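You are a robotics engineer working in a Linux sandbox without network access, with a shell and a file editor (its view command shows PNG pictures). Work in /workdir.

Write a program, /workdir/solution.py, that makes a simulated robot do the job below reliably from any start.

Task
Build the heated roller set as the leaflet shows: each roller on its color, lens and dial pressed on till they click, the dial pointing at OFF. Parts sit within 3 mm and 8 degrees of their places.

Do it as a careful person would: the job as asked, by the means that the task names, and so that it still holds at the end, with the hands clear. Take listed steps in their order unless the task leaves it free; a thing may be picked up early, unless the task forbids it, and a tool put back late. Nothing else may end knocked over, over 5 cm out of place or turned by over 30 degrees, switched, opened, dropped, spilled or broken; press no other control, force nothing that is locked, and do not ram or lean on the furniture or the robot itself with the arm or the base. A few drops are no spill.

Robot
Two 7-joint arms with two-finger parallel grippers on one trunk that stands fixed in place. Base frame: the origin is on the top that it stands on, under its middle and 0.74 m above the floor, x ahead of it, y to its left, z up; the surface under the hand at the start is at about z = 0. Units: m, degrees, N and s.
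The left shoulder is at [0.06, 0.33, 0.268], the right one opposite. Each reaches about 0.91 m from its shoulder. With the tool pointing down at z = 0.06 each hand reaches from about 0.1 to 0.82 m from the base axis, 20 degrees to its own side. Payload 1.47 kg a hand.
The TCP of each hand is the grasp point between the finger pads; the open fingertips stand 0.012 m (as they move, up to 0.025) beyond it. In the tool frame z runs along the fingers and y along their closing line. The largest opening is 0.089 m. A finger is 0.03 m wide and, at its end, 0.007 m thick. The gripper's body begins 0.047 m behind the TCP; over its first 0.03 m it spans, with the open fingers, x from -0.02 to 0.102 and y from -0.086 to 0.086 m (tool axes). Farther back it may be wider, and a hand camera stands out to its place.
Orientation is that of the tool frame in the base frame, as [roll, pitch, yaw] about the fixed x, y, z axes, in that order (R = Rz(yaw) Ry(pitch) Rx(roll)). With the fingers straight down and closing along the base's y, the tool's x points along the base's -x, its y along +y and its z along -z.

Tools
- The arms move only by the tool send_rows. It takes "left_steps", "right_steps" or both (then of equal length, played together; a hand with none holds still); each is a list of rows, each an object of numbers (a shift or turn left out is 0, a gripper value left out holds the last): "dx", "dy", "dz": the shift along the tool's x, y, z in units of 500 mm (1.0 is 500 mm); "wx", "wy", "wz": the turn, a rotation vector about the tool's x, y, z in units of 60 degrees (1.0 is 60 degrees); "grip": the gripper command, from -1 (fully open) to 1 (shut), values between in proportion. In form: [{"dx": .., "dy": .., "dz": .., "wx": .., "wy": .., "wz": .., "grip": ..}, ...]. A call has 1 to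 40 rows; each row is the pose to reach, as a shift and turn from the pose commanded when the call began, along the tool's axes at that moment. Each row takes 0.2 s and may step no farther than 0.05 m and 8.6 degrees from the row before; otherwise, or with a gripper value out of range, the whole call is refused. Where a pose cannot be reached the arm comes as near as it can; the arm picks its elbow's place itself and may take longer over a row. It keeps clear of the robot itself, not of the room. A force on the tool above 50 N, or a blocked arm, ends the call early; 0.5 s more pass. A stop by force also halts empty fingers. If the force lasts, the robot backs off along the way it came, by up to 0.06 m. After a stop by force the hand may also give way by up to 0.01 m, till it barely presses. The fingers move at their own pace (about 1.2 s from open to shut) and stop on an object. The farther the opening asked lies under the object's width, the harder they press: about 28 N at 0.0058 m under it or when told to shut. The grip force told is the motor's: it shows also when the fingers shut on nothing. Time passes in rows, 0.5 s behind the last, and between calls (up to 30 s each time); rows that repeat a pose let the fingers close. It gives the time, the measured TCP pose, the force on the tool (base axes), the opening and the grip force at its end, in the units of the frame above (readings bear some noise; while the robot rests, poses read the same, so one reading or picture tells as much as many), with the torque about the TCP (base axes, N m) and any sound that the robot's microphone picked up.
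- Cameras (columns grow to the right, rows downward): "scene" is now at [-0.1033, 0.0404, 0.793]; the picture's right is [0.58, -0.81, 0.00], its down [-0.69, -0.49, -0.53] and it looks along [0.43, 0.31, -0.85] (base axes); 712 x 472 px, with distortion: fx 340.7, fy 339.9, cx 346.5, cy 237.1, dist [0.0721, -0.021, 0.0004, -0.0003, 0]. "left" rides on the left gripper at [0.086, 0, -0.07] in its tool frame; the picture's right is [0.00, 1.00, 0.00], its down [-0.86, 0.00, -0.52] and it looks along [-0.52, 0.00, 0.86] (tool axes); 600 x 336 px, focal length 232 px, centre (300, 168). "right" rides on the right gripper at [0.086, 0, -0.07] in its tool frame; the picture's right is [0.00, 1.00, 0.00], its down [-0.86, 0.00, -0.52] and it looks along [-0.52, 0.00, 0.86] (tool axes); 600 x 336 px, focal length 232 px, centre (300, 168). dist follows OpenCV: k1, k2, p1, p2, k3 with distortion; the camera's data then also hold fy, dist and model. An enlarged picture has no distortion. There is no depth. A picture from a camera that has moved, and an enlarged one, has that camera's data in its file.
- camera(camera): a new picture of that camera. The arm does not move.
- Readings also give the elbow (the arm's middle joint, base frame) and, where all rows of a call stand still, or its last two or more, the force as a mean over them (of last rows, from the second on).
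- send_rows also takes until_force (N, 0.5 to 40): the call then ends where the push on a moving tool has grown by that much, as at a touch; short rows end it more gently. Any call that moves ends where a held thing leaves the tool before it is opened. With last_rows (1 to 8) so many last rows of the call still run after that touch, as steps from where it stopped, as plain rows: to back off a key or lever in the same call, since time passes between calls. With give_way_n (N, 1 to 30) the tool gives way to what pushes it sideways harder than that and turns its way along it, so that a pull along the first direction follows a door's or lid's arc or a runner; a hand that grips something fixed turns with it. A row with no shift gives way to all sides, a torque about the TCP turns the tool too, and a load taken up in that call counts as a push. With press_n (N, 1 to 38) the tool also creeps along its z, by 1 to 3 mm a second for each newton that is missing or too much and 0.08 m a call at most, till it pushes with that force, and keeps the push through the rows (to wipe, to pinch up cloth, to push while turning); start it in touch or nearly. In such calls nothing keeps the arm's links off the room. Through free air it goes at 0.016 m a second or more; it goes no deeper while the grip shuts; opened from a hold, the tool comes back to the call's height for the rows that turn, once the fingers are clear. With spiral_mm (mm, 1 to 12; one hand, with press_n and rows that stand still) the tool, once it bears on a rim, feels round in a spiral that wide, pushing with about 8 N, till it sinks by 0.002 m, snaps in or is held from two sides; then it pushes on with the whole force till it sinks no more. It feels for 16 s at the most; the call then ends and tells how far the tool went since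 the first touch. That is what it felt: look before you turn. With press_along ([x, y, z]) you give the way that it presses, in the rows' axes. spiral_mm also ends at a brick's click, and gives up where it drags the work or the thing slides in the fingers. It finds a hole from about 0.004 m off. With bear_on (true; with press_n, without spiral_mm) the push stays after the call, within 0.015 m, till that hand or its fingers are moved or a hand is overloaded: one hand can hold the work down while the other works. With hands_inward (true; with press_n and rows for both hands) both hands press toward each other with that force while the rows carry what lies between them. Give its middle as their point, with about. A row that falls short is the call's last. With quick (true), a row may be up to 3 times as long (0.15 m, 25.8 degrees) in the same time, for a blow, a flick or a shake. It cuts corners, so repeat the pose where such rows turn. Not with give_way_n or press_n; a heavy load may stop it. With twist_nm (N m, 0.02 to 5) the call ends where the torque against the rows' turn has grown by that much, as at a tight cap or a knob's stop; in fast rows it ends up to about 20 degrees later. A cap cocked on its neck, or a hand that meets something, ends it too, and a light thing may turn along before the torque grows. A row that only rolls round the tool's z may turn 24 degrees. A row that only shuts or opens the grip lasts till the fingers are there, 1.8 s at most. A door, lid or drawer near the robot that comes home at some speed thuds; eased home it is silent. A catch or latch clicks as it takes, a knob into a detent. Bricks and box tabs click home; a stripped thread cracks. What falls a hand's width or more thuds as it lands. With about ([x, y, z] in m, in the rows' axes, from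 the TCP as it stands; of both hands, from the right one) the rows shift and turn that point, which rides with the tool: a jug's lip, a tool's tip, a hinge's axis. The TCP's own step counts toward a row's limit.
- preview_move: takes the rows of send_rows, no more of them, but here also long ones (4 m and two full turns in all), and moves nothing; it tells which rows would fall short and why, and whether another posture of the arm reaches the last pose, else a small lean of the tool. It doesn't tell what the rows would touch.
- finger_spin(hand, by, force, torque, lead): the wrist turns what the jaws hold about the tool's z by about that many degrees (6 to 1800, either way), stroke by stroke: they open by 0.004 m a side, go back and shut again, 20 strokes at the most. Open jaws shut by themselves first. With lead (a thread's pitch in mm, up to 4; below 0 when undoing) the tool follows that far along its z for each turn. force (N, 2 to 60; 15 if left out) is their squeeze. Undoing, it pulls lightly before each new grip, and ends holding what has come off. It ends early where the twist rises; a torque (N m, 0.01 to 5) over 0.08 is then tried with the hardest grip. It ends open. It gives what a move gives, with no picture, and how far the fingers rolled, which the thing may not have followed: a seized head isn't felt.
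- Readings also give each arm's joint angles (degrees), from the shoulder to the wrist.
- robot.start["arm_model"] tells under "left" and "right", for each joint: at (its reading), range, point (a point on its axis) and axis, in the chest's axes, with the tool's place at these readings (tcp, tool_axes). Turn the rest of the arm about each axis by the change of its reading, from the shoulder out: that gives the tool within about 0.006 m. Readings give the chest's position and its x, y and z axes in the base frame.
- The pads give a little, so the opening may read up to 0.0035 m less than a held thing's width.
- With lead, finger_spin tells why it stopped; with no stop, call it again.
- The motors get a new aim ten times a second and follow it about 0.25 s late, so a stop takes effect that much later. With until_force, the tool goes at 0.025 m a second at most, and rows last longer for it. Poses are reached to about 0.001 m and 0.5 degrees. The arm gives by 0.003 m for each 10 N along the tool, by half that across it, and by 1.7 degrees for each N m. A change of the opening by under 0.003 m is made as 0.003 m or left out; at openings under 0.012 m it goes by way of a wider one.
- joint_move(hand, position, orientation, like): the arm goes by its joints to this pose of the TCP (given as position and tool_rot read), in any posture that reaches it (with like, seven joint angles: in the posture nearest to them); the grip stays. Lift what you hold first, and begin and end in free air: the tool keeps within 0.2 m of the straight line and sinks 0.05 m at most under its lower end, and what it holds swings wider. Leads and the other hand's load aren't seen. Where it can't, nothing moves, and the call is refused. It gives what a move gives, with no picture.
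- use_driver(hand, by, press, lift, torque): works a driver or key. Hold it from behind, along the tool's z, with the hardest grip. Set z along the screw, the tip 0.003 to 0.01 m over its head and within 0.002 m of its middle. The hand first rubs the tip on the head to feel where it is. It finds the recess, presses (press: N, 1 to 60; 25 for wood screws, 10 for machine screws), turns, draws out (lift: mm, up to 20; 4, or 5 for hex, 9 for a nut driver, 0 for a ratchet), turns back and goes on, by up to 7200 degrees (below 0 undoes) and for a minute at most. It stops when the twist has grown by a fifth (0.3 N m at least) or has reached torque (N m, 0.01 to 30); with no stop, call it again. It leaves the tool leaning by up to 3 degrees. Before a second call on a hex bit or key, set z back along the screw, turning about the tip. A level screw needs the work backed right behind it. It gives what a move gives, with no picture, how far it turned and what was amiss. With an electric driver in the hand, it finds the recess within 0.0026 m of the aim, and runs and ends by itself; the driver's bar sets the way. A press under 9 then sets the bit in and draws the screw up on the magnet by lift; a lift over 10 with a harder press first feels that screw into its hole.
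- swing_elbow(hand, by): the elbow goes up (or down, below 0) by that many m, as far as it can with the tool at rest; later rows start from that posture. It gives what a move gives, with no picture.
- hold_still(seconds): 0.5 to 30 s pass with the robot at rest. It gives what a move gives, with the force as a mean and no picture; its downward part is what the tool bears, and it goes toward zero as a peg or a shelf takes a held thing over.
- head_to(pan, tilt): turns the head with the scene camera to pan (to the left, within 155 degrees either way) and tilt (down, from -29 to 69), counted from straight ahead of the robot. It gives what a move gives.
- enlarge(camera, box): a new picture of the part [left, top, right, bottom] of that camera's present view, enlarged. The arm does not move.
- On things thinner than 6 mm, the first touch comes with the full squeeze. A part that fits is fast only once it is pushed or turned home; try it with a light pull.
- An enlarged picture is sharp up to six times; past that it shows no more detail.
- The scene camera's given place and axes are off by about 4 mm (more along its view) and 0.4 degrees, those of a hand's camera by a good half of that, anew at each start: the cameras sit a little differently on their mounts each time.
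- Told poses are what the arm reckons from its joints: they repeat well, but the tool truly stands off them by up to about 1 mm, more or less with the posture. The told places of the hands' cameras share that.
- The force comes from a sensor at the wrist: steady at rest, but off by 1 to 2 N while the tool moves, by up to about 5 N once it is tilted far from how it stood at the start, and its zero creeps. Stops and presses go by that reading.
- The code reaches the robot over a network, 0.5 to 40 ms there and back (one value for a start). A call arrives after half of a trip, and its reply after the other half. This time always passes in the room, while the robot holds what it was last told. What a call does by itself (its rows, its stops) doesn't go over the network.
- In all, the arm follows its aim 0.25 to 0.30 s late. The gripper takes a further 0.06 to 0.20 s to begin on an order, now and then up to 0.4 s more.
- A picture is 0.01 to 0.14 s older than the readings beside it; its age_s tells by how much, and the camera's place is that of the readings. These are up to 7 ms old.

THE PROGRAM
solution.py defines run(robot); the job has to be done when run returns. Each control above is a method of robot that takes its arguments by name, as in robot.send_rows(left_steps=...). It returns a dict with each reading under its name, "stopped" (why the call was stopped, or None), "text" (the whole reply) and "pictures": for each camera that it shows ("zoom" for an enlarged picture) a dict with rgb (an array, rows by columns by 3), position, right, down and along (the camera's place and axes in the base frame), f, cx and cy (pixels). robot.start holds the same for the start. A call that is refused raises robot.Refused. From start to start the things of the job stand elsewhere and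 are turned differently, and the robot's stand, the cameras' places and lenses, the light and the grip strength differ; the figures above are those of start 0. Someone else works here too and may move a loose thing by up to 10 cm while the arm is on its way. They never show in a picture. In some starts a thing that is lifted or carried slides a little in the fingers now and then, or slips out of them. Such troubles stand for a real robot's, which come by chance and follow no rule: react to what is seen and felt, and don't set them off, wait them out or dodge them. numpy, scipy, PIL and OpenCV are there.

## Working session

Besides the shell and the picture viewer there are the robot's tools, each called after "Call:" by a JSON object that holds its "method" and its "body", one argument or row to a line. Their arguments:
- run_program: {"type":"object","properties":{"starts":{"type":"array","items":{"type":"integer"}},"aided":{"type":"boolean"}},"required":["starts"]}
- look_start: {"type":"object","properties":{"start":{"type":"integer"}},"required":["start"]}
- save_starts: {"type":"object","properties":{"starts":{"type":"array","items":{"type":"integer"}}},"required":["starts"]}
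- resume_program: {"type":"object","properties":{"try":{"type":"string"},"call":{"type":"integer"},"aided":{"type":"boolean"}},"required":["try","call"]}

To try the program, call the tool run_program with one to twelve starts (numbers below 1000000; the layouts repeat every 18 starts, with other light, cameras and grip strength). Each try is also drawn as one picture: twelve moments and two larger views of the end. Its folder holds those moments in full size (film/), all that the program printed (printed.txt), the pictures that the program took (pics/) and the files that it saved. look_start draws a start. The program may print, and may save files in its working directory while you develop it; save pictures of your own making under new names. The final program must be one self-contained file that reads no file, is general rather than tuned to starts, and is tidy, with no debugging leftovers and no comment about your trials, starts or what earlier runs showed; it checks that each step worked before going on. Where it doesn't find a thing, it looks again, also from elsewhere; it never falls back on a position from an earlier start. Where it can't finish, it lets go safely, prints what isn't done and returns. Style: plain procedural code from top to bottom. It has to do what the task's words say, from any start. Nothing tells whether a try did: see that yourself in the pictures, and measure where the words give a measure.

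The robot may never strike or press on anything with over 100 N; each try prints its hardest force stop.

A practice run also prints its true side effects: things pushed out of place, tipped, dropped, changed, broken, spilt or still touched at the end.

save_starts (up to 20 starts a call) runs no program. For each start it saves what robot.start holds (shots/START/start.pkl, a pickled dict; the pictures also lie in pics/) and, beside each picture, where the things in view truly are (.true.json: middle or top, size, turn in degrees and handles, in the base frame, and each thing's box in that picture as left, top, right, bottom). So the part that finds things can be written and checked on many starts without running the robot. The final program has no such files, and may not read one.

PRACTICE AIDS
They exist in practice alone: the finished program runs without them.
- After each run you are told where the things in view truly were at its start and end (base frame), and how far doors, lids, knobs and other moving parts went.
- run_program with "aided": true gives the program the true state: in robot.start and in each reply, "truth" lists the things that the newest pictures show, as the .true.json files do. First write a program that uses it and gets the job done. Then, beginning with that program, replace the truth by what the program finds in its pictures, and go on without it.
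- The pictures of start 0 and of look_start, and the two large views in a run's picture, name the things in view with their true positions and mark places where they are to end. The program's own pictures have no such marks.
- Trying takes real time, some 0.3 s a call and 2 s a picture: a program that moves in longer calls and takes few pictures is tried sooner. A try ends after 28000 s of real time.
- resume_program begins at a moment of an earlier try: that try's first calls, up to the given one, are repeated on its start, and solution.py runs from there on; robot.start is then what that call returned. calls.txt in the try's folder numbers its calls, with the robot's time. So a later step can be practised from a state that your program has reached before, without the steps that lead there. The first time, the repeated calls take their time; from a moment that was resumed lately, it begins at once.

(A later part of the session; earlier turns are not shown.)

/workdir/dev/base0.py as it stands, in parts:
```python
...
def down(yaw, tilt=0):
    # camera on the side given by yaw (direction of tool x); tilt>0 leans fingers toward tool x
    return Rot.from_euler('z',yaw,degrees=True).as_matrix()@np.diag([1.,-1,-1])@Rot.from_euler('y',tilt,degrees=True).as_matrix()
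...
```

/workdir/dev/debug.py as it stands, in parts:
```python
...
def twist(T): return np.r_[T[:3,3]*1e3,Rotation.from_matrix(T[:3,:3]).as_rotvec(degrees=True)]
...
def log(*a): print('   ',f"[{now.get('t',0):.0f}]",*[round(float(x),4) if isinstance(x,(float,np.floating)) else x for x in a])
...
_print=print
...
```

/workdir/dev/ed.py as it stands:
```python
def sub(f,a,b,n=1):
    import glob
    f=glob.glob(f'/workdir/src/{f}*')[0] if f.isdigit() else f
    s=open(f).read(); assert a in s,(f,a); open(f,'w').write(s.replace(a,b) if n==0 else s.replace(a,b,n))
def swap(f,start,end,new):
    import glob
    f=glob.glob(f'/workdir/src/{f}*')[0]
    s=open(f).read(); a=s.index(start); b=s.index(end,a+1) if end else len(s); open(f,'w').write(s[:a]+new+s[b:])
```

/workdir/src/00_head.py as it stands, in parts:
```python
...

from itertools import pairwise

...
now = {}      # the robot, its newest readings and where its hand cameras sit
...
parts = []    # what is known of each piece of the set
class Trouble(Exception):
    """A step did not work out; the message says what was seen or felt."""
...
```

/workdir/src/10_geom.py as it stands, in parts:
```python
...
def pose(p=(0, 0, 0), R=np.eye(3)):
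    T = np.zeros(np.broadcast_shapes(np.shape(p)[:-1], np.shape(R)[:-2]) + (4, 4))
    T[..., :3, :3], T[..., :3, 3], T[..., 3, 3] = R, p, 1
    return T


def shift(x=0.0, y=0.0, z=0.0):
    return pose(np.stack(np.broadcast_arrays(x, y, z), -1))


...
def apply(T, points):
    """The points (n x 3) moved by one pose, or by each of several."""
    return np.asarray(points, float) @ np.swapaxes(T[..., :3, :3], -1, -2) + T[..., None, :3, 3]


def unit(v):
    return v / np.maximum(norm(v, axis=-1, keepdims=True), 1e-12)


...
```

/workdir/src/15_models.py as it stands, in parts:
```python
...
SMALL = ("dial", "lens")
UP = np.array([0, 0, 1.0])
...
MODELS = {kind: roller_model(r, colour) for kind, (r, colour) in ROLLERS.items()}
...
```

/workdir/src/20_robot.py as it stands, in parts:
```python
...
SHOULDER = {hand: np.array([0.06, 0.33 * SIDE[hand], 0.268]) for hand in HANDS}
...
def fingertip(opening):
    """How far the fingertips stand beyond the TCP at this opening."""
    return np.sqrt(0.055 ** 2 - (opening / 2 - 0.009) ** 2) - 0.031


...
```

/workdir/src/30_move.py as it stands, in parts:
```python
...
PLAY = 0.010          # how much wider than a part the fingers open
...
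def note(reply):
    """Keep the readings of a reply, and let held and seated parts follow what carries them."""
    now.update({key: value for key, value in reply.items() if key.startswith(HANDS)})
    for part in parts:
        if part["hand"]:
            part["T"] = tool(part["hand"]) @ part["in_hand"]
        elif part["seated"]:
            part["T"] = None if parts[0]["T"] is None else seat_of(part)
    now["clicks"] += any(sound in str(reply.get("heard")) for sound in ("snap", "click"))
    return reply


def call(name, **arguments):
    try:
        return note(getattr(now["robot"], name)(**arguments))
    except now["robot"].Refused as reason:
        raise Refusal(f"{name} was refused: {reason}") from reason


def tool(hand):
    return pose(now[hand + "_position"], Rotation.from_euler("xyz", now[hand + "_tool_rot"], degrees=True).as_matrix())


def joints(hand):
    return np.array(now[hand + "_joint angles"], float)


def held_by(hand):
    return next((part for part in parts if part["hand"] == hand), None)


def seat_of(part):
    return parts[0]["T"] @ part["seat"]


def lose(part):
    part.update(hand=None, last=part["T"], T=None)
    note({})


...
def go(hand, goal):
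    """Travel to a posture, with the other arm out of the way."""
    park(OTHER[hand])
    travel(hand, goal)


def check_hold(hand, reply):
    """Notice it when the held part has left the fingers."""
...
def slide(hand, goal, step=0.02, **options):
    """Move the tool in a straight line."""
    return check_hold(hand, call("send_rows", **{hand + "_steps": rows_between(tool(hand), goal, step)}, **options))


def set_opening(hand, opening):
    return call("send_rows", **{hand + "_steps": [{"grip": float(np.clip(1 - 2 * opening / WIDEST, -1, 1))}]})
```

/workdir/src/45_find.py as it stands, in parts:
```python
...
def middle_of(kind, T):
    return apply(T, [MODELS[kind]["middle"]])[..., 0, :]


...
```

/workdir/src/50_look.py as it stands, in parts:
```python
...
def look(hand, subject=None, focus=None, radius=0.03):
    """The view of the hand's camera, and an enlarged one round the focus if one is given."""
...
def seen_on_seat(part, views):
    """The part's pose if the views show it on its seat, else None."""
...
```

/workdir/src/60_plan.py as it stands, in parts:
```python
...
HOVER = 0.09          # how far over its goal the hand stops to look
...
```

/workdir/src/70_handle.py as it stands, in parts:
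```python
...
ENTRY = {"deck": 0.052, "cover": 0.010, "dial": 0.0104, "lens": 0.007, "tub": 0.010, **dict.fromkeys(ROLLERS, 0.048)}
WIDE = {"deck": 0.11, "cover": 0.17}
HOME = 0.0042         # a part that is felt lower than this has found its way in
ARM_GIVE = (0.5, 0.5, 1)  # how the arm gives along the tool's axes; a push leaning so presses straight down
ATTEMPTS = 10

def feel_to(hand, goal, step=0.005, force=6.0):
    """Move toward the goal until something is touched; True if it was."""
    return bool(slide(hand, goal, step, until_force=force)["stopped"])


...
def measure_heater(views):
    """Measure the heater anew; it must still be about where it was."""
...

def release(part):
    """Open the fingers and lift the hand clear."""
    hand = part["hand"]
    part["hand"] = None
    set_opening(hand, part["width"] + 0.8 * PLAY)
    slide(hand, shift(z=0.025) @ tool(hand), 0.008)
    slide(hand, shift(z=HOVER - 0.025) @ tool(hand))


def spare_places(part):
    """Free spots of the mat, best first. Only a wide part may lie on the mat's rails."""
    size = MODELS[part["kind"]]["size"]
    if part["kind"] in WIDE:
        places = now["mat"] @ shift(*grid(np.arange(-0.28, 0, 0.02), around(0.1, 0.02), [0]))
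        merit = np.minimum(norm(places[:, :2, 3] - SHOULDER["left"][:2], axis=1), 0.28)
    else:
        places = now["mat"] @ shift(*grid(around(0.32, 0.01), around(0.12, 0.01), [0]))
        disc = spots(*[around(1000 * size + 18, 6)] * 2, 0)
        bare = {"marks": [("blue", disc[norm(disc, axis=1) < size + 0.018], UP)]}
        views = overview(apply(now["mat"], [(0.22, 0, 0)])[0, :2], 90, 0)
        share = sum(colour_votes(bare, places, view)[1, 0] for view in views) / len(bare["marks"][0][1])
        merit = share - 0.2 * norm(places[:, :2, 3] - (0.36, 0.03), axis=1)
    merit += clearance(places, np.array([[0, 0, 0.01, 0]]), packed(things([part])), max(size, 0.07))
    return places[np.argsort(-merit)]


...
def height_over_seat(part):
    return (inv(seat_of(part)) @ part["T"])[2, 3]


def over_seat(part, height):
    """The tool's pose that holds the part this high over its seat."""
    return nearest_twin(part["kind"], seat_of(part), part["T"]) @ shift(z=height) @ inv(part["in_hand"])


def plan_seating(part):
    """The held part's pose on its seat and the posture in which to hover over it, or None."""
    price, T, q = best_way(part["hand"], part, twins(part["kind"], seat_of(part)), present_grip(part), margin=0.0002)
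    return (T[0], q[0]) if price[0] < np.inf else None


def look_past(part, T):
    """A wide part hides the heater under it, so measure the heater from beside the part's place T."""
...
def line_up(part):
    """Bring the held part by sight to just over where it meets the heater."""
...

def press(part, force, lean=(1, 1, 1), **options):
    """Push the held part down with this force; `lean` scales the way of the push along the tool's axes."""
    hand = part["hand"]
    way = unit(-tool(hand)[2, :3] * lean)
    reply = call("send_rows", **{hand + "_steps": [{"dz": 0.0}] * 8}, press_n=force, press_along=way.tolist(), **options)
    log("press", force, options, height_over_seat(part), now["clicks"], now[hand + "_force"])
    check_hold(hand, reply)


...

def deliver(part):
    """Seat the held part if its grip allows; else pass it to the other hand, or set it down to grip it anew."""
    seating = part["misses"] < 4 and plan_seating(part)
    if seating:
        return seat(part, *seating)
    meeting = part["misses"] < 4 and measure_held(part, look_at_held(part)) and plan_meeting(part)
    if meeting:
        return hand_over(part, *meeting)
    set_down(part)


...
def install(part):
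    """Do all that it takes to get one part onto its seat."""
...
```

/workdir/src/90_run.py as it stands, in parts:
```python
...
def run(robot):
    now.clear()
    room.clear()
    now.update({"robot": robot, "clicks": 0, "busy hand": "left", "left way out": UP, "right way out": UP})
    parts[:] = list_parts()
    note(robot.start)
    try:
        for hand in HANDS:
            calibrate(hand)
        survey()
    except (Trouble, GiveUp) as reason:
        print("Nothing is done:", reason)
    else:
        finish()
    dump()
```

```bash
cd /workdir && cat dev/rep.py dev/lib.py dev/t30.py mk.sh dev/ed.py
```

```text
# replay helper: restore(k) gives the view k of a run with the state at that moment
exec(open('dev/lib.py').read().replace('def things(s)','def truth(s)')); exec(open('src/90_run.py').read())
def log(*a): print('   ',*a)
def load(run):
    global SH; SH=pickle.load(open(glob.glob(f'runs/{run}*/shots.pkl')[0],'rb')); return SH
def restore(k):
    s=SH[k]; now.clear(); now.update(s['now']); room.clear(); room.update(s['room']); parts[:]=[dict(p) for p in s['parts']]
def hand_of(k):
    s=SH[k]; return min(HANDS,key=lambda h:norm(np.array(s['now'][h+'_position'])-s['T'][:3,3]))
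def views_at(k,subject=None):
    restore(k); hand=hand_of(k); out=[]
    class R:
        def camera(self,camera): return {'pictures':{hand:SH[k]['shot']}}
        def enlarge(self,camera,box): return {'pictures':{'zoom':SH[k+1]['shot']}}
    now['robot']=R()
    z=k+1<len(SH) and SH[k+1]['shot']['f']>240 and np.allclose(SH[k+1]['T'],SH[k]['T'])
    v=look(hand,None)
    if z:
        w=make_view(SH[k+1]['shot'],v[0]['T']); s=w['f']/v[0]['f']; lt=(v[0]['centre']+0.5-(w['centre']+0.5)/s).round().astype(int); h,wd=(np.array(w['rgb'].shape[:2])/s).round().astype(int)
        rgb=v[0]['rgb']; white=now[hand+' tint']*np.percentile((rgb/now[hand+' tint']).min(2),90)
        w['robot']=v[0]['robot']; paint(w,white*w['rgb'].mean()/rgb[lt[1]:lt[1]+h,lt[0]:lt[0]+wd].mean()); v.append(w)
    return about(v,parts[subject] if subject is not None else None)
def listing():
    for k,s in enumerate(SH): print(k,round(s['now'].get('t',0)),hand_of(k),round(s['shot']['f']),s['T'][:3,3].round(3),[p['name'] for p in s['parts'] if p['hand']])
def overlay(v,idx,T=None):
    im=None
    for i in idx:
        p=parts[i]; about([v],p); im=draw(v,MODELS[p['kind']],p['T'] if T is None else T,im)
    return im if im is not None else v['rgb'].clip(0,255).astype(np.uint8)
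import time,glob,pickle,re,sys,json
for _f in sorted(glob.glob('src/[0-8]*.py')): exec(compile(open(_f).read(),_f,'exec'))
np.set_printoptions(precision=3,suppress=True,linewidth=170)
def twist(T): return np.r_[T[:3,3]*1e3,Rotation.from_matrix(T[:3,:3]).as_rotvec(degrees=True)]
def draw(view,model,T,im=None,col=None):
    im=view['rgb'].clip(0,255).astype(np.uint8).copy() if im is None else im
    P,D=outline(model,T,view)
    if len(P):
        uv,n=edge_normals(view,T,P,D); off,tr=nearest_edges(view,uv,n,np.full(len(P),2.5))
        for p,o,t in zip(uv,off,tr): cv2.circle(im,tuple(np.round(p*16).astype(int)),16,col or ((0,255,0) if t>0 and abs(o)<1 else (255,0,0)),-1,cv2.LINE_AA,4)
    return im
def sheet(ims,cols=3,f='pics/a.png'):
    H=max(i.shape[0] for i in ims);W=max(i.shape[1] for i in ims)
    ims=[np.pad(i,((0,H-i.shape[0]),(0,W-i.shape[1]),(0,0))) for i in ims]
    while len(ims)%cols: ims.append(ims[0]*0)
    cv2.imwrite(f,np.vstack([np.hstack(ims[r:r+cols]) for r in range(0,len(ims),cols)])[:,:,::-1])
def old_mount(L,hand):
    F=[(S[h+'_opening'],c) for t,h,S,c in L if t=='finger' and h==hand]; shots=[]
    for k,(o,c) in enumerate(F):
        c=dict(c); r=c['rgb']
        if k==0: c['rgb']=r[:,:420]
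        elif k==1: c['rgb']=r[:,180:]; c['cx']-=180
        else: c['rgb']=r[:,60:540]; c['cx']-=60
        shots.append(c)
    return mount_from_fingers(shots,(F[0][0],F[2][0]))
def load_views(d,tags):
    L=pickle.load(open(d+'/log.pkl','rb')); M={h:old_mount(L,h)[0] for h in HANDS}; out=[]
    for t,h,S,c in L:
        if t in tags:
            now.update(S); v=make_view(c,tool(h)@M[h]); v['solids']=arm_solids(h); v['tool']=tool(h); v['tag']=t
            v['told']=pose(c['position'],np.array([c['right'],c['down'],c['along']]).T)@inv(NOMINAL_MOUNT)@M[h]; out.append(v)
    return out
def ortho(views,T,hx,hy,res):
    X,Y=np.meshgrid(np.arange(-hx,hx,res),np.arange(hy,-hy,-res)); P=apply(T,np.stack([X,Y,0*X],-1).reshape(-1,3)).reshape(X.shape+(3,))
    im=np.zeros(X.shape+(3,),np.float32)
    for v in views:
        uv=project(v,P); m=in_picture(v,uv,0); im[m]=sample(v['rgb'],uv)[m]
    return im.clip(0,255).astype(np.uint8)
NAMES={'roller deck':'deck','small roller':'small','heat dial':'dial','lamp lens':'lens','pin tub':'tub','medium roller':'medium','roller heater':'heater','large roller':'large','roller cover':'cover','roller set leaflet':'leaflet'}
def things(s):
    T={}
    for k in (s%18,s%18+18):
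      for c in ['scene','left','right']:
        for t in json.load(open(f'shots/{k}/pics/000_{c}.true.json'))['things']:
            if t['name'] in NAMES and not any(n==t['name'] and norm(np.subtract(p,t['centre']))<0.008 for n,p in T): T[(t['name'],tuple(t['centre']))]=dict(t,kind=NAMES[t['name']])
    return [T[k] for k in sorted(T)]
exec(open('dev/lib.py').read().replace('def things(s)','def truth(s)')); exec(open('src/90_run.py').read())
def log(*a): pass
OFF={2:(0,-.1),1:(-.05,.05),9:(-.1,0),11:(0,-.1),12:(-.1,0),14:(0,-.15)}
def put(h,q):
    T=link_frames(h,q)[7][0]; now.update({h+'_joint angles':q,h+'_position':T[:3,3],h+'_tool_rot':Rotation.from_matrix(T[:3,:3]).as_euler('xyz',degrees=True),h+'_opening':0.04})
def setup(s):
    now.clear(); room.clear(); parts[:]=list_parts(); now['busy hand']='left'; now['clicks']=0; TH=truth(s)
    for h in HANDS: put(h,PARKED[h])
    ox,oy=OFF.get(s,(0,0)); now['mat']=T=flat_pose(0.3465+ox,0.3+oy,0,-90); room['mast']=MAST
    stand=MODELS['leaflet']['solids']; lf=[flat_pose(*t['centre'][:2],0,t['yaw'])@shift(y=-0.0965) for t in TH if t['kind']=='leaflet']
    room['leaflet']=(moved(lf[0],stand) if lf else [])+moved(T@shift(0.57,0.165),stand)
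    room["walls"] = moved(T, [block((-2, -0.362), (-2, 2), (-1, 2)), block((-2, 2), (0.4, 2), (-1, 2))])
    for t in TH:
        k=t['kind']; p=next((p for p in parts if p['kind']==k and p['T'] is None),None)
        if p is None: continue
        if k=='lens': p['T']=flat_pose(*t['centre'][:2],0,t['yaw']+180)@lying(7,19.4)
        else: p['T']=flat_pose(*t['centre'][:2],max(0,t['centre'][2]-t['size'][2]/2) if k=='deck' else 0,t['yaw']-(90 if k=='dial' else 0)*0)
if __name__=='__main__':
  for s in map(int,sys.argv[1:]):
    setup(s); out=[]; t0=time.time()
    for p in parts[1:]:
        if p['T'] is None: out.append(p['kind']+'?')
        else:
            try:
                pl=plan_pick([p]); G=pl['G']; now['busy hand']=pl['hand']
                out.append(f"{p['kind'][:3]}:{pl['hand'][0]}{pl['price']:.0f}"+({'seat':'','hand over':'H','set down':'SD'}[pl['purpose']])+(f"/{180-lean_of(G):.0f}" if 1<180-lean_of(G)<89 else '')+('s' if pl['back'][2]<0.089 else '')+('/long' if pl['width']>0.05 else ''))
            except Trouble as e: out.append(p['kind']+':FAIL')
        p['seated']=True; note({})
    print(s,'%.0fs'%(time.time()-t0),*out,flush=True)
cat src/*.py dev/debug.py > solution.py; python -m pyflakes solution.py 2>/dev/null; python -c "exec(open('solution.py').read())"
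def sub(f,a,b,n=1):
    import glob
    f=glob.glob(f'/workdir/src/{f}*')[0] if f.isdigit() else f
    s=open(f).read(); assert a in s,(f,a); open(f,'w').write(s.replace(a,b) if n==0 else s.replace(a,b,n))
def swap(f,start,end,new):
    import glob
    f=glob.glob(f'/workdir/src/{f}*')[0]
    s=open(f).read(); a=s.index(start); b=s.index(end,a+1) if end else len(s); open(f,'w').write(s[:a]+new+s[b:])
```

```bash
cd /workdir && sed -n 138,156p runs/029_start2/log.txt | cut -c1-200; python dev/mkres.py 030_start4 | tr ';' '\n' | grep -n "dial\|lens" | tr '\n' ';'; cat runs/030_start7/printed.txt; tail -5 runs/030_start7/calls.txt | cut -c1-200
```

```text
    [414] sight dial [-0.01  0.93 -0.44 -0.06 -0.04  0.45] 0.8462 0.9487
    [416] sight dial [-0.26 -0.28  0.35  0.02 -0.01  0.36] 0.787 0.6951
    [420] closed 0.028 0.028 [0.4, -0.1, 0.2]
    [426] held dial [ 0.06 -0.09 -0.11 -0.06 -0.29  0.03] 0.8056
    [426] heater [ 0.71  0.24  0.31 -0.05  0.02 -0.06] 0.6347
    [429] held dial [-0.11 -0.07 -0.01 -0.17  0.28 -0.06] 0.7222
    [429] heater [ 0.04 -0.12  0.46  0.02 -0.05 -0.2 ] 0.6789
    [435] STOP stopped in row 5 (left hand): touch
    [437] lowered 0.0012 [0.2, 0.2, 1.0] [0.01, 0.07, 0.0]
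    [439] press 16 {} -0.0005 0 [-6.3, 3.8, 17.8]
    [441] press 24 {} -0.0006 0 [-8.0, 5.8, 23.5]
    [443] SOUND 'snap' ['heard: snap']
    [443] press 34 {} -0.0007 1 [-9.1, 9.0, 37.7]
    [445] SOUND 'pop' ['heard: pop']
    [448] heater [ 1.44  2.45 -0.06  0.12 -0.05  0.46] 0.7407
    [448] check dial [-0.05  0.67  0.45 -0.02 -0.01 -1.24] 0.739 0.9527
    [452] plan lens left hand over 19 [ 78.  16.  -1. 116.   0.  48. -93.] [-17.97  -0.    -9.7    0.    90.     0.  ]
    [456] sight lens [ 0.09 -0.45 -0.29 -0.79 -0.    0.  ] 0.7692 0.9565
    [458] sight lens [ 0.26  0.1  -0.01 -0.    0.02  0.  ] 0.8362 0.9264
65: 83:c370 t454.9 c dial;66: 85:c374 t458.7 c dial;67: 87:c388 t479.9 c dial;68: 89:c392 t482.9 c dial;69: 91:c406 t504.2 c dial;70: 93:c410 t507.2 c dial;71: 95:c424 t528.6 c dial;72: 97:c428 t531.6 c dial;73: 99:c445 t558.8 c dial;74: 100:c450 t564.6 c dial;78: 108:c479 t601.2 c dial;79: 110:c483 t603.9 c dial;84: 120:c513 t635.6 c lens;85: 122:c517 t639.9 c lens;86: 124:c522 t644.0 c lens;87: 126:c525 t645.8 c lens;88: 128:c539 t664.7 c lens;89: 130:c543 t668.2 c lens;90: 132:c556 t688.0 c lens;91: 134:c560 t690.8 c lens;92: 136:c574 t711.8 c lens;93: 138:c578 t714.6 c lens;the fingers did not close on the pin tub as they should
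the heater is not where it was
The roller set is built.
    [638] cpu 54.1493 pictures 124
real 1277
519 633.2 s send_rows
520 635.1 s send_rows
521 636.4 s send_rows
522 637.8 s send_rows
523 637.8 s camera
```

```bash
cd /workdir && cat > dev/x_dial.py <<'EOF'
def push(part,force,n=8,way=None,**o):
    hand=part['hand']; down=-tool(hand)[2,:3] if way is None else tool(hand)[:3,:3].T@way; t=now['t']; p0=tool(hand)
    r=call("send_rows", **{hand + "_steps": [{"dz": 0.0}] * n}, press_n=force, press_along=down.tolist(), **o)
    _print('   push',force,o,'h %.1f'%(1000*height_over_seat(part)),'dt %.1f'%(now['t']-t),now[hand+'_force'],now[hand+'_torque'],twist(inv(p0)@tool(hand)),r['stopped'],r.get('heard'))
    r=call('hold_still',seconds=0.5)
    _print('   rest','h %.1f'%(1000*height_over_seat(part)),now[hand+'_force'],now[hand+'_torque'],twist(inv(p0)@tool(hand)),r.get('heard'))
def go_on():
    part=held_by('left') or held_by('right'); hand=part['hand']
    for how in 'GLG':
        line_up(part); now['clicks']=0
        feel_to(hand,over_seat(part,-0.004),0.0012,5)
        _print(how,'h %.1f'%(1000*height_over_seat(part)),now[hand+'_force'])
        if height_over_seat(part)>HOME: push(part,9,give_way_n=2)
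        for f in (14,20,28,36):
            if now['clicks']: break
            if how=='G': push(part,f,give_way_n=2)
            else: push(part,f,way=unit(-UP+0.25*unit((SHOULDER[hand]-tool(hand)[:3,3])*(1,1,0))))
        for k in range(8):
            r=slide(hand,shift(z=0.001)@tool(hand)@shift(z=-0.0003*k),0.001)
            _print('   pull h %.1f'%(1000*height_over_seat(part)),now[hand+'_force'],r.get('heard'))
            if r.get('heard') or height_over_seat(part)>0.005: break
        slide(hand,shift(z=0.02)@tool(hand),0.003)
EOF
python dev/mkres.py 030_start4 83 dev/x_dial.py
```

```text
runs/030_start4 call 369
```

Call:
{"method": "resume_program", "body": {
  "try": "030_start4",
  "call": 369
}}

```text
start 4: the program ran to its end; ended at 539 s after 70 calls; force stops 0; side effects: rs dial is still touched; picture: runs/031_start4/film.png
truly, at the start (base frame, m): roller heater middle [0.354, 0.27, 0.05], turned -91.0 degrees; large roller middle [0.411, -0.01, 0.031], turned -115.0 degrees; large roller middle [0.505, -0.002, 0.031], turned -16.0 degrees; medium roller middle [0.309, -0.016, 0.031], turned -90.0 degrees; small roller middle [0.479, 0.127, 0.031], turned 116.0 degrees; small roller middle [0.256, 0.113, 0.031], turned 27.0 degrees; small roller middle [0.381, 0.109, 0.031], turned -90.0 degrees; small roller middle [0.205, 0.196, 0.031], turned -119.0 degrees; medium roller middle [0.309, 0.109, 0.031], turned -90.0 degrees; large roller middle [0.511, 0.067, 0.031], turned 174.0 degrees; large roller middle [0.451, 0.07, 0.031], turned -82.0 degrees; roller cover middle [0.391, 0.524, 0.05], turned -82.0 degrees; heat dial middle [0.104, 0.142, 0.009], turned -77.0 degrees; lamp lens middle [0.131, -0.032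, 0.007], turned 72.0 degrees; face plate middle [0.405, -0.127, 0.011], turned -90.0 degrees; air baffle middle [0.27, -0.115, 0.013], turned -90.0 degrees
truly, at the end (base frame, m): roller heater middle [0.344, 0.252, 0.05], turned -89.0 degrees; roller deck middle [0.37, 0.252, 0.061], turned -89.0 degrees; large roller middle [0.397, 0.293, 0.083], turned -114.0 degrees; large roller middle [0.397, 0.333, 0.083], turned 0.0 degrees; medium roller middle [0.342, 0.253, 0.083], turned -45.0 degrees; small roller middle [0.397, 0.214, 0.083], turned 87.0 degrees; small roller middle [0.341, 0.293, 0.083], turned 42.0 degrees; small roller middle [0.398, 0.174, 0.083], turned -60.0 degrees; small roller middle [0.341, 0.333, 0.083], turned -133.0 degrees; medium roller middle [0.398, 0.253, 0.083], turned -89.0 degrees; large roller middle [0.343, 0.173, 0.083], turned -139.0 degrees; large roller middle [0.342, 0.213, 0.083], turned -51.0 degrees; roller cover middle [0.391, 0.524, 0.05], turned -82.0 degrees; heat dial middle [0.286, 0.181, 0.064], turned -90.0 degrees; lamp lens middle [0.131, -0.032, 0.007], turned 72.0 degrees; air baffle middle [0.27, -0.115, 0.013], turned -90.0 degrees
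way_n': 2} h -0.3 dt 2.2 [-0.3, -0.4, 19.3] [-0.03, -0.02, 0.0] [-0.09 -0.11  1.4   0.2   0.5   0.  ] None None
   rest h -0.3 [-0.4, 0.0, 19.1] [-0.05, -0.04, -0.01] [-0.09 -0.21  1.4   0.2   0.5   0.  ] None
   push 28 {'give_way_n': 2} h -0.4 dt 2.2 [-0.7, -2.2, 29.2] [-0.24, 0.05, 0.01] [ 0.  -0.   0.1 -0.1 -0.1 -0. ] None None
   rest h -0.4 [-0.9, -2.0, 29.1] [-0.27, 0.04, 0.0] [ 0.  -0.   0.1 -0.1 -0.1 -0. ] None
   push 36 {'give_way_n': 2} h -0.4 dt 2.2 [-1.3, -2.1, 37.0] [-0.24, 0.04, 0.0] [ 0.   0.1  0.  -0.   0.   0. ] None None
   rest h -0.4 [-1.3, -2.1, 37.0] [-0.24, 0.02, 0.01] [ 0.   0.1  0.  -0.   0.   0. ] None
   pull h -0.4 [-0.9, -1.2, 35.2] None
   pull h -0.4 [-0.4, -0.1, 33.2] None
   pull h -0.4 [0.6, 2.0, 29.7] None
   pull h -0.4 [1.4, 4.0, 26.1] None
   pull h -0.3 [2.3, 6.2, 22.3] None
   pull h -0.6 [3.0, 8.0, 17.6] None
   pull h -0.6 [3.0, 7.8, 15.0] None
   pull h -0.4 [2.4, 5.8, 10.3] None
L h 1.1 [-0.8, -0.4, 0.5]
   push 14 {} h 0.8 dt 2.2 [-2.6, -6.2, 15.7] [-0.12, -0.02, -0.01] [ 0.  -0.1  0.3 -0.5 -0.3 -0. ] None None
   rest h 0.8 [-2.8, -6.4, 15.8] [-0.09, -0.05, -0.01] [ 0.  -0.1  0.3 -0.5 -0.3 -0. ] None
   push 20 {} h 0.1 dt 2.2 [-2.0, -5.6, 21.9] [-0.37, 0.28, -0.06] [-0.19 -0.41  0.7   0.1   0.4   0.1 ] None snap
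   rest h 0.1 [-2.0, -5.7, 22.0] [-0.36, 0.29, -0.06] [-0.19 -0.41  0.7   0.1   0.4   0.1 ] None
   pull h 0.1 [-1.5, -4.6, 20.3] None
   pull h 0.1 [-0.9, -3.5, 18.3] None
   pull h 0.1 [0.0, -1.4, 14.6] None
   pull h 0.9 [-0.8, -1.5, 12.0] pop
G h 1.1 [-0.7, -0.2, 0.9]
   push 14 {'give_way_n': 2} h 0.8 dt 2.2 [-1.4, -2.5, 15.0] [-0.1, -0.07, -0.01] [ 0.   0.1  0.3 -0.2 -0.2  0.1] None None
   rest h 0.8 [-1.6, -2.4, 14.8] [-0.11, -0.1, -0.01] [ 0.   0.1  0.3 -0.2 -0.2  0.1] None
   push 20 {'give_way_n': 2} h 0.6 dt 2.2 [-0.6, -0.2, 19.5] [-0.14, 0.0, -0.01] [ 0.1 -0.2  0.2 -0.3 -0.1 -0.1] None None
   rest h 0.6 [-0.5, 0.0, 19.3] [-0.14, 0.01, -0.02] [ 0.1 -0.2  0.2 -0.3 -0.1 -0.1] None
   push 28 {'give_way_n': 2} h 0.1 dt 2.2 [-0.5, -1.9, 28.0] [-0.13, 0.19, -0.02] [-0.29  0.09  0.51  0.5   0.7   0.21] None snap
   rest h 0.1 [-0.7, -1.9, 28.0] [-0.13, 0.17, 0.0] [-0.29  0.09  0.51  0.5   0.7   0.21] None
   pull h 0.2 [0.0, -0.7, 26.2] None
   pull h 0.2 [0.2, 0.4, 24.3] None
   pull h 0.2 [1.3, 2.5, 20.5] None
   pull h 0.2 [2.3, 4.9, 16.7] None
   pull h 0.2 [3.1, 7.0, 12.8] None
   pull h 0.2 [2.2, 6.1, 10.6] None
   pull h 0.1 [2.7, 5.2, 6.9] pop
    [538] cpu 3.7237 pictures 12
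real 354
```

```bash
cd /workdir && head -8 runs/031_start4/printed.txt; cat runs/031_start4/log.txt | cut -c1-160; ls runs/031_start4/pics
```

```text
G h 1.4 [-0.6, -0.5, 1.1]
   push 14 {'give_way_n': 2} h 1.1 dt 2.2 [-1.3, -2.6, 14.3] [-0.06, -0.05, -0.01] [-0.1  0.1  0.3 -0.1 -0.2 -0. ] None None
   rest h 1.1 [-1.1, -2.6, 14.4] [-0.06, -0.03, -0.01] [-0.09  0.2   0.3  -0.1  -0.2  -0.  ] None
   push 20 {'give_way_n': 2} h -0.3 dt 2.2 [-0.3, -0.4, 19.3] [-0.03, -0.02, 0.0] [-0.09 -0.11  1.4   0.2   0.5   0.  ] None None
   rest h -0.3 [-0.4, 0.0, 19.1] [-0.05, -0.04, -0.01] [-0.09 -0.21  1.4   0.2   0.5   0.  ] None
   push 28 {'give_way_n': 2} h -0.4 dt 2.2 [-0.7, -2.2, 29.2] [-0.24, 0.05, 0.01] [ 0.  -0.   0.1 -0.1 -0.1 -0. ] None None
   rest h -0.4 [-0.9, -2.0, 29.1] [-0.27, 0.04, 0.0] [ 0.  -0.   0.1 -0.1 -0.1 -0. ] None
   push 36 {'give_way_n': 2} h -0.4 dt 2.2 [-1.3, -2.1, 37.0] [-0.24, 0.04, 0.0] [ 0.   0.1  0.  -0.   0.   0. ] None None
    [455] held dial [-0.05  0.17  0.2  -0.12 -0.01  0.05] 0.7919
    [455] heater [-2.23  0.28  0.5  -0.03  0.05  0.19] 0.5766
    [458] held dial [ 0.03  0.04  0.02  0.14 -0.15 -0.17] 0.7437
    [458] heater [ 1.52 -0.04  0.45  0.03  0.13 -0.14] 0.7602
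    [464] STOP stopped in row 17 (right hand): touch
    [489] held dial [ 0.06  0.16  0.36 -1.02 -0.44  0.35] 0.6633
    [489] heater [ 2.96 -5.27  0.27  0.02 -0.01  1.12] 0.5827
    [491] held dial [-0.07  0.19  0.09  0.73  0.24 -0.02] 0.7929
    [491] heater [ 5.9   0.45 -0.07  0.07  0.09 -0.05] 0.754
    [497] STOP stopped in row 16 (right hand): touch
    [504] SOUND 'snap' ['heard: snap']
    [508] SOUND 'pop' ['heard: pop']
    [510] held dial [-0.02  0.03  0.01  0.14 -0.08  0.33] 0.6567
    [510] heater [ 1.99 -1.41 -0.06  0.04 -0.02  0.32] 0.7644
    [512] held dial [ 0.01 -0.11 -0.06 -0.27 -0.02  0.01] 0.7512
    [512] heater [ 0.16 -0.06  0.07  0.06 -0.02 -0.04] 0.7271
    [518] STOP stopped in row 14 (right hand): touch
    [528] SOUND 'snap' ['heard: snap']
    [536] SOUND 'pop' ['heard: pop']
    [538] cpu 3.7237 pictures 12
411_right.json
411_right.png
412_zoom.json
412_zoom.png
415_right.json
415_right.png
416_zoom.json
416_zoom.png
440_right.json
440_right.png
441_zoom.json
441_zoom.png
444_right.json
444_right.png
445_zoom.json
445_zoom.png
460_right.json
460_right.png
461_zoom.json
461_zoom.png
464_right.json
464_right.png
465_zoom.json
465_zoom.png
```

```bash
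cd /workdir && cat > /tmp/e.py <<'EOF'
exec(open('dev/ed.py').read())
sub('30','''    now["clicks"] += any(sound in str(reply.get("heard")) for sound in ("snap", "click"))
''','''    for sound in re.findall("snap|click|pop", str(reply.get("heard"))):
        now["clicked"] = sound != "pop"
''')
sub('00','from itertools import pairwise','import re\nfrom itertools import pairwise')
sub('90','"clicks": 0','"clicked": False')
sub('70','''ARM_GIVE = (0.5, 0.5, 1)  # how the arm gives along the tool's axes; a push leaning so presses straight down
''','')
swap('70','def press(part','def deliver','''def press(hand, force, **options):
    """Push straight down with this force."""
    reply = call("send_rows", **{hand + "_steps": [{"dz": 0.0}] * 8}, press_n=force, press_along=(-tool(hand)[2, :3]).tolist(), **options)
    log("press", force, options, tool(hand)[2, 3], now["clicked"], now[hand + "_force"], now[hand + "_torque"])
    check_hold(hand, reply)


def lower(part):
    """Lower the lined-up part by feel until it has found its way in."""
    hand, kind = part["hand"], part["kind"]
    for height, step in ((ENTRY[kind] - 0.008, 0.0015), (0.004, 0.005), (-0.006, 0.001)):
        if height < height_over_seat(part) - 0.002 and feel_to(hand, over_seat(part, height), step, 5):
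            break
    log("lowered", height_over_seat(part), now[hand + "_force"], now[hand + "_torque"])
    if height_over_seat(part) > HOME and kind not in WIDE:
        press(hand, 9, give_way_n=2)
    if height_over_seat(part) > HOME and (kind in SMALL or part["misses"]):
        press(hand, 10, spiral_mm=5)
    if height_over_seat(part) > HOME + 0.001 * (kind in SMALL):
        raise Trouble(f"the {part['name']} stopped {height_over_seat(part) * 1000:.0f} mm over its seat")


def push_home(part, hand):
    """Press on the top of the dial or the lens with the shut fingertips until it clicks."""
    set_opening(hand, 0)
    T = tool(hand)
    lowest_tip = apply(T, [(0.011 * np.clip(-20 * T[2, 0], -1, 1), 0, fingertip(0))])
    top = apply(seat_of(part), [2 * MODELS[part["kind"]]["middle"]])
    goal = pose((top - lowest_tip)[0]) @ T
    slide(hand, shift(z=max(0.008, T[2, 3] - goal[2, 3])) @ goal)
    slide(hand, shift(z=0.007) @ goal)
    if feel_to(hand, shift(z=-0.003) @ goal, 0.0015, 4):
        log("touched", (tool(hand) - goal)[2, 3])
        for force in (16, 24, 34):
            if not now["clicked"]:
                press(hand, force, give_way_n=2)
        press(hand, 3, give_way_n=2)
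    slide(hand, shift(z=0.015) @ tool(hand), 0.008)
    part["fast"] = now["clicked"]


def seat(part, T, posture):
    """Put the held part on its seat, let go, and see that it sits there."""
    hand, kind = part["hand"], part["kind"]
    if kind in WIDE:
        look_past(part, T)
        T, posture = plan_seating(part) or (T, posture)
    go(hand, posture)
    part["due"], now["clicked"] = True, False
    line_up(part)
    lower(part)
    over = shift(z=HOVER) @ tool(hand)
    release(part, 0.025 if kind in SMALL else HOVER)
    if kind in SMALL:
        push_home(part, hand)
        slide(hand, over)
        set_opening(hand, part["width"] + PLAY)
    views = look(hand, part, middle_of(kind, seat_of(part)) if kind in SMALL else None)
    part["seated"] = True
    note({})
    measure_heater(views)
    if kind in SMALL and not part["fast"] or seen_on_seat(part, views) is None:
        part["seated"] = False
        lose(part)
        raise Trouble(f"the {part['name']} is not seen on its seat")


''')
swap('70','def release(part','def spare_places','''def release(part, rise=HOVER):
    """Open the fingers and lift the hand clear."""
    hand = part["hand"]
    part["hand"] = None
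    set_opening(hand, part["width"] + 0.8 * PLAY)
    slide(hand, shift(z=0.02) @ tool(hand), 0.008)
    slide(hand, shift(z=rise - 0.02) @ tool(hand))


''')
EOF
python /tmp/e.py && cat > dev/x_dial.py <<'EOF'
def go_on():
    part=held_by('left') or held_by('right'); hand=part['hand']; now['clicked']=False
    for k in range(3):
        seat(part,None,joints(hand))
        G=tool(hand); _print('seated',part['fast'])
        if k==2: break
        slide(hand,shift(z=-HOVER+0.01)@G); feel_to(hand,shift(z=-HOVER+0.001)@G,0.002); set_opening(hand,0)
        part.update(hand=hand,seated=False,fast=False,in_hand=inv(tool(hand))@part['T']); G=tool(hand)
        for j in range(12):
            r=slide(hand,shift(z=0.0007)@tool(hand),0.001)
            log('pull',tool(hand)[2,3]-G[2,3],now[hand+'_force'],now[hand+'_torque'],r.get('heard'))
            if r.get('heard'): break
        slide(hand,shift(z=0.02)@tool(hand),0.003); slide(hand,shift(z=0.06)@tool(hand))
    install(parts[13])
EOF
python dev/mkres.py 030_start4 83 dev/x_dial.py
```

```text
runs/030_start4 call 369
```

Call:
{"method": "resume_program", "body": {
  "try": "030_start4",
  "call": 369
}}

```text
start 4: the program crashed; ended at 504 s after 49 calls; force stops 0; side effects: rs dial is still touched; picture: runs/032_start4/film.png
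truly, at the start (base frame, m): roller heater middle [0.354, 0.27, 0.05], turned -91.0 degrees; large roller middle [0.411, -0.01, 0.031], turned -115.0 degrees; large roller middle [0.505, -0.002, 0.031], turned -16.0 degrees; medium roller middle [0.309, -0.016, 0.031], turned -90.0 degrees; small roller middle [0.479, 0.127, 0.031], turned 116.0 degrees; small roller middle [0.256, 0.113, 0.031], turned 27.0 degrees; small roller middle [0.381, 0.109, 0.031], turned -90.0 degrees; small roller middle [0.205, 0.196, 0.031], turned -119.0 degrees; medium roller middle [0.309, 0.109, 0.031], turned -90.0 degrees; large roller middle [0.511, 0.067, 0.031], turned 174.0 degrees; large roller middle [0.451, 0.07, 0.031], turned -82.0 degrees; roller cover middle [0.391, 0.524, 0.05], turned -82.0 degrees; heat dial middle [0.104, 0.142, 0.009], turned -77.0 degrees; lamp lens middle [0.131, -0.032, 0.007], turned 72.0 degrees; face plate middle [0.405, -0.127, 0.011], turned -90.0 degrees; air baffle middle [0.27, -0.115, 0.013], turned -90.0 degrees
truly, at the end (base frame, m): roller heater middle [0.344, 0.269, 0.05], turned -96.0 degrees; roller deck middle [0.369, 0.266, 0.061], turned -96.0 degrees; large roller middle [0.401, 0.304, 0.083], turned -124.0 degrees; large roller middle [0.405, 0.343, 0.083], turned -7.0 degrees; medium roller middle [0.341, 0.27, 0.083], turned -51.0 degrees; small roller middle [0.392, 0.224, 0.083], turned 83.0 degrees; small roller middle [0.345, 0.309, 0.083], turned 9.0 degrees; small roller middle [0.388, 0.184, 0.083], turned -70.0 degrees; small roller middle [0.35, 0.349, 0.083], turned -144.0 degrees; medium roller middle [0.397, 0.263, 0.083], turned -94.0 degrees; large roller middle [0.333, 0.19, 0.083], turned -146.0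 degrees; large roller middle [0.337, 0.23, 0.083], turned -59.0 degrees; pin tub middle [0.189, 0.38, 0.018], turned -176.0 degrees; roller cover middle [0.391, 0.524, 0.05], turned -82.0 degrees; heat dial middle [0.294, 0.202, 0.138], turned -95.0 degrees; lamp lens middle [0.131, -0.032, 0.007], turned 72.0 degrees
seated True
    [504] cpu 2.6604 pictures 8
real 153
Traceback (most recent call last):
  File "solution.py", line 1833, in run
    try: _run(robot)
         ~~~~^^^^^^^
  File "solution.py", line 1862, in _run
    try: go_on()
         ~~~~~^^
  File "solution.py", line 1848, in go_on
    seat(part,None,joints(hand))
    ~~~~^^^^^^^^^^^^^^^^^^^^^^^^
  File "solution.py", line 1678, in seat
    line_up(part)
    ~~~~~~~^^^^^^
  File "solution.py", line 1621, in line_up
    measure_heater(views)
    ~~~~~~~~~~~~~~^^^^^^^
  File "solution.py", line 1408, in measure_heater
    raise Trouble("the heater is not where it was")
<run_path>.Trouble: the heater is not where it was
```

```bash
cd /workdir && cat runs/032_start4/log.txt | cut -c1-160
```

```text
    [457] held dial [ 0.01  0.16  0.19 -0.1  -0.18  0.09] 0.8325
    [457] heater [-0.72  0.44  0.57 -0.05  0.09  0.09] 0.6058
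    [460] held dial [-0.06  0.06  0.02  0.21  0.2  -0.06] 0.7789
    [460] heater [ 0.1  -0.14  0.25  0.05  0.05 -0.03] 0.726
    [466] STOP stopped in row 4 (right hand): touch
    [467] lowered 0.0017 [-0.7, -0.4, 0.5] [0.04, -0.11, -0.01]
    [475] STOP stopped in row 5 (right hand): touch
    [475] touched 0.0027
    [477] press 16 {'give_way_n': 2} 0.0848 False [-0.9, -3.0, 15.6] [-0.08, 0.03, -0.01]
    [479] SOUND 'snap' ['heard: snap']
    [479] press 24 {'give_way_n': 2} 0.0842 True [-1.4, -2.5, 24.0] [-0.03, 0.02, 0.03]
    [482] press 3 {'give_way_n': 2} 0.0841 True [0.1, 1.4, 3.2] [0.03, -0.08, -0.01]
    [485] heater [-0.32 -0.06  0.21  0.04 -0.02  0.1 ] 0.6493
    [485] check dial [ 0.17  0.26 -0.25 -0.02  0.03 -0.09] 0.7421 0.9487
    [491] pull 0.0 [0.4, -2.4, 0.4] [0.06, -0.07, 0.01] None
    [492] pull 0.0 [0.3, -2.8, 0.3] [0.05, -0.12, 0.01] None
    [492] pull 0.0001 [1.0, -2.1, -2.5] [0.08, -0.12, -0.01] None
    [493] pull 0.0001 [0.9, 0.7, -6.2] [0.1, -0.13, -0.04] None
    [494] pull 0.0001 [0.2, 0.7, -6.6] [0.11, -0.13, -0.04] None
    [495] pull 0.001 [0.8, 0.4, -7.5] [0.14, -0.04, -0.01] None
    [495] pull 0.002 [0.6, 0.6, -7.5] [0.1, -0.07, -0.01] None
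    [496] pull 0.0029 [0.7, 0.5, -8.9] [0.11, -0.03, -0.03] None
    [497] pull 0.003 [0.7, 0.3, -8.8] [0.08, -0.03, -0.01] None
    [498] pull 0.004 [0.9, 0.9, -9.4] [0.07, -0.02, 0.02] None
    [498] pull 0.0048 [0.7, 0.8, -9.1] [0.05, -0.02, 0.0] None
    [499] pull 0.005 [0.5, 0.7, -8.9] [0.07, -0.02, 0.01] None
    [502] SOUND 'pop' ['heard: pop']
    [504] held dial [-0.03 -0.67  0.8  -6.08  1.94 -1.51] 0.5108
    [504] held dial [  0.38  -2.11   2.23 -11.35  -0.1   -2.64] 0.4255
    [504] held dial [  0.06  -2.03  -0.13 -16.31   0.08  -3.13] 0.8
    [504] heater [ 0.57 -5.44  0.22 -0.01 -0.03 -4.16] 0.2575
    [504] cpu 2.6604 pictures 8
```

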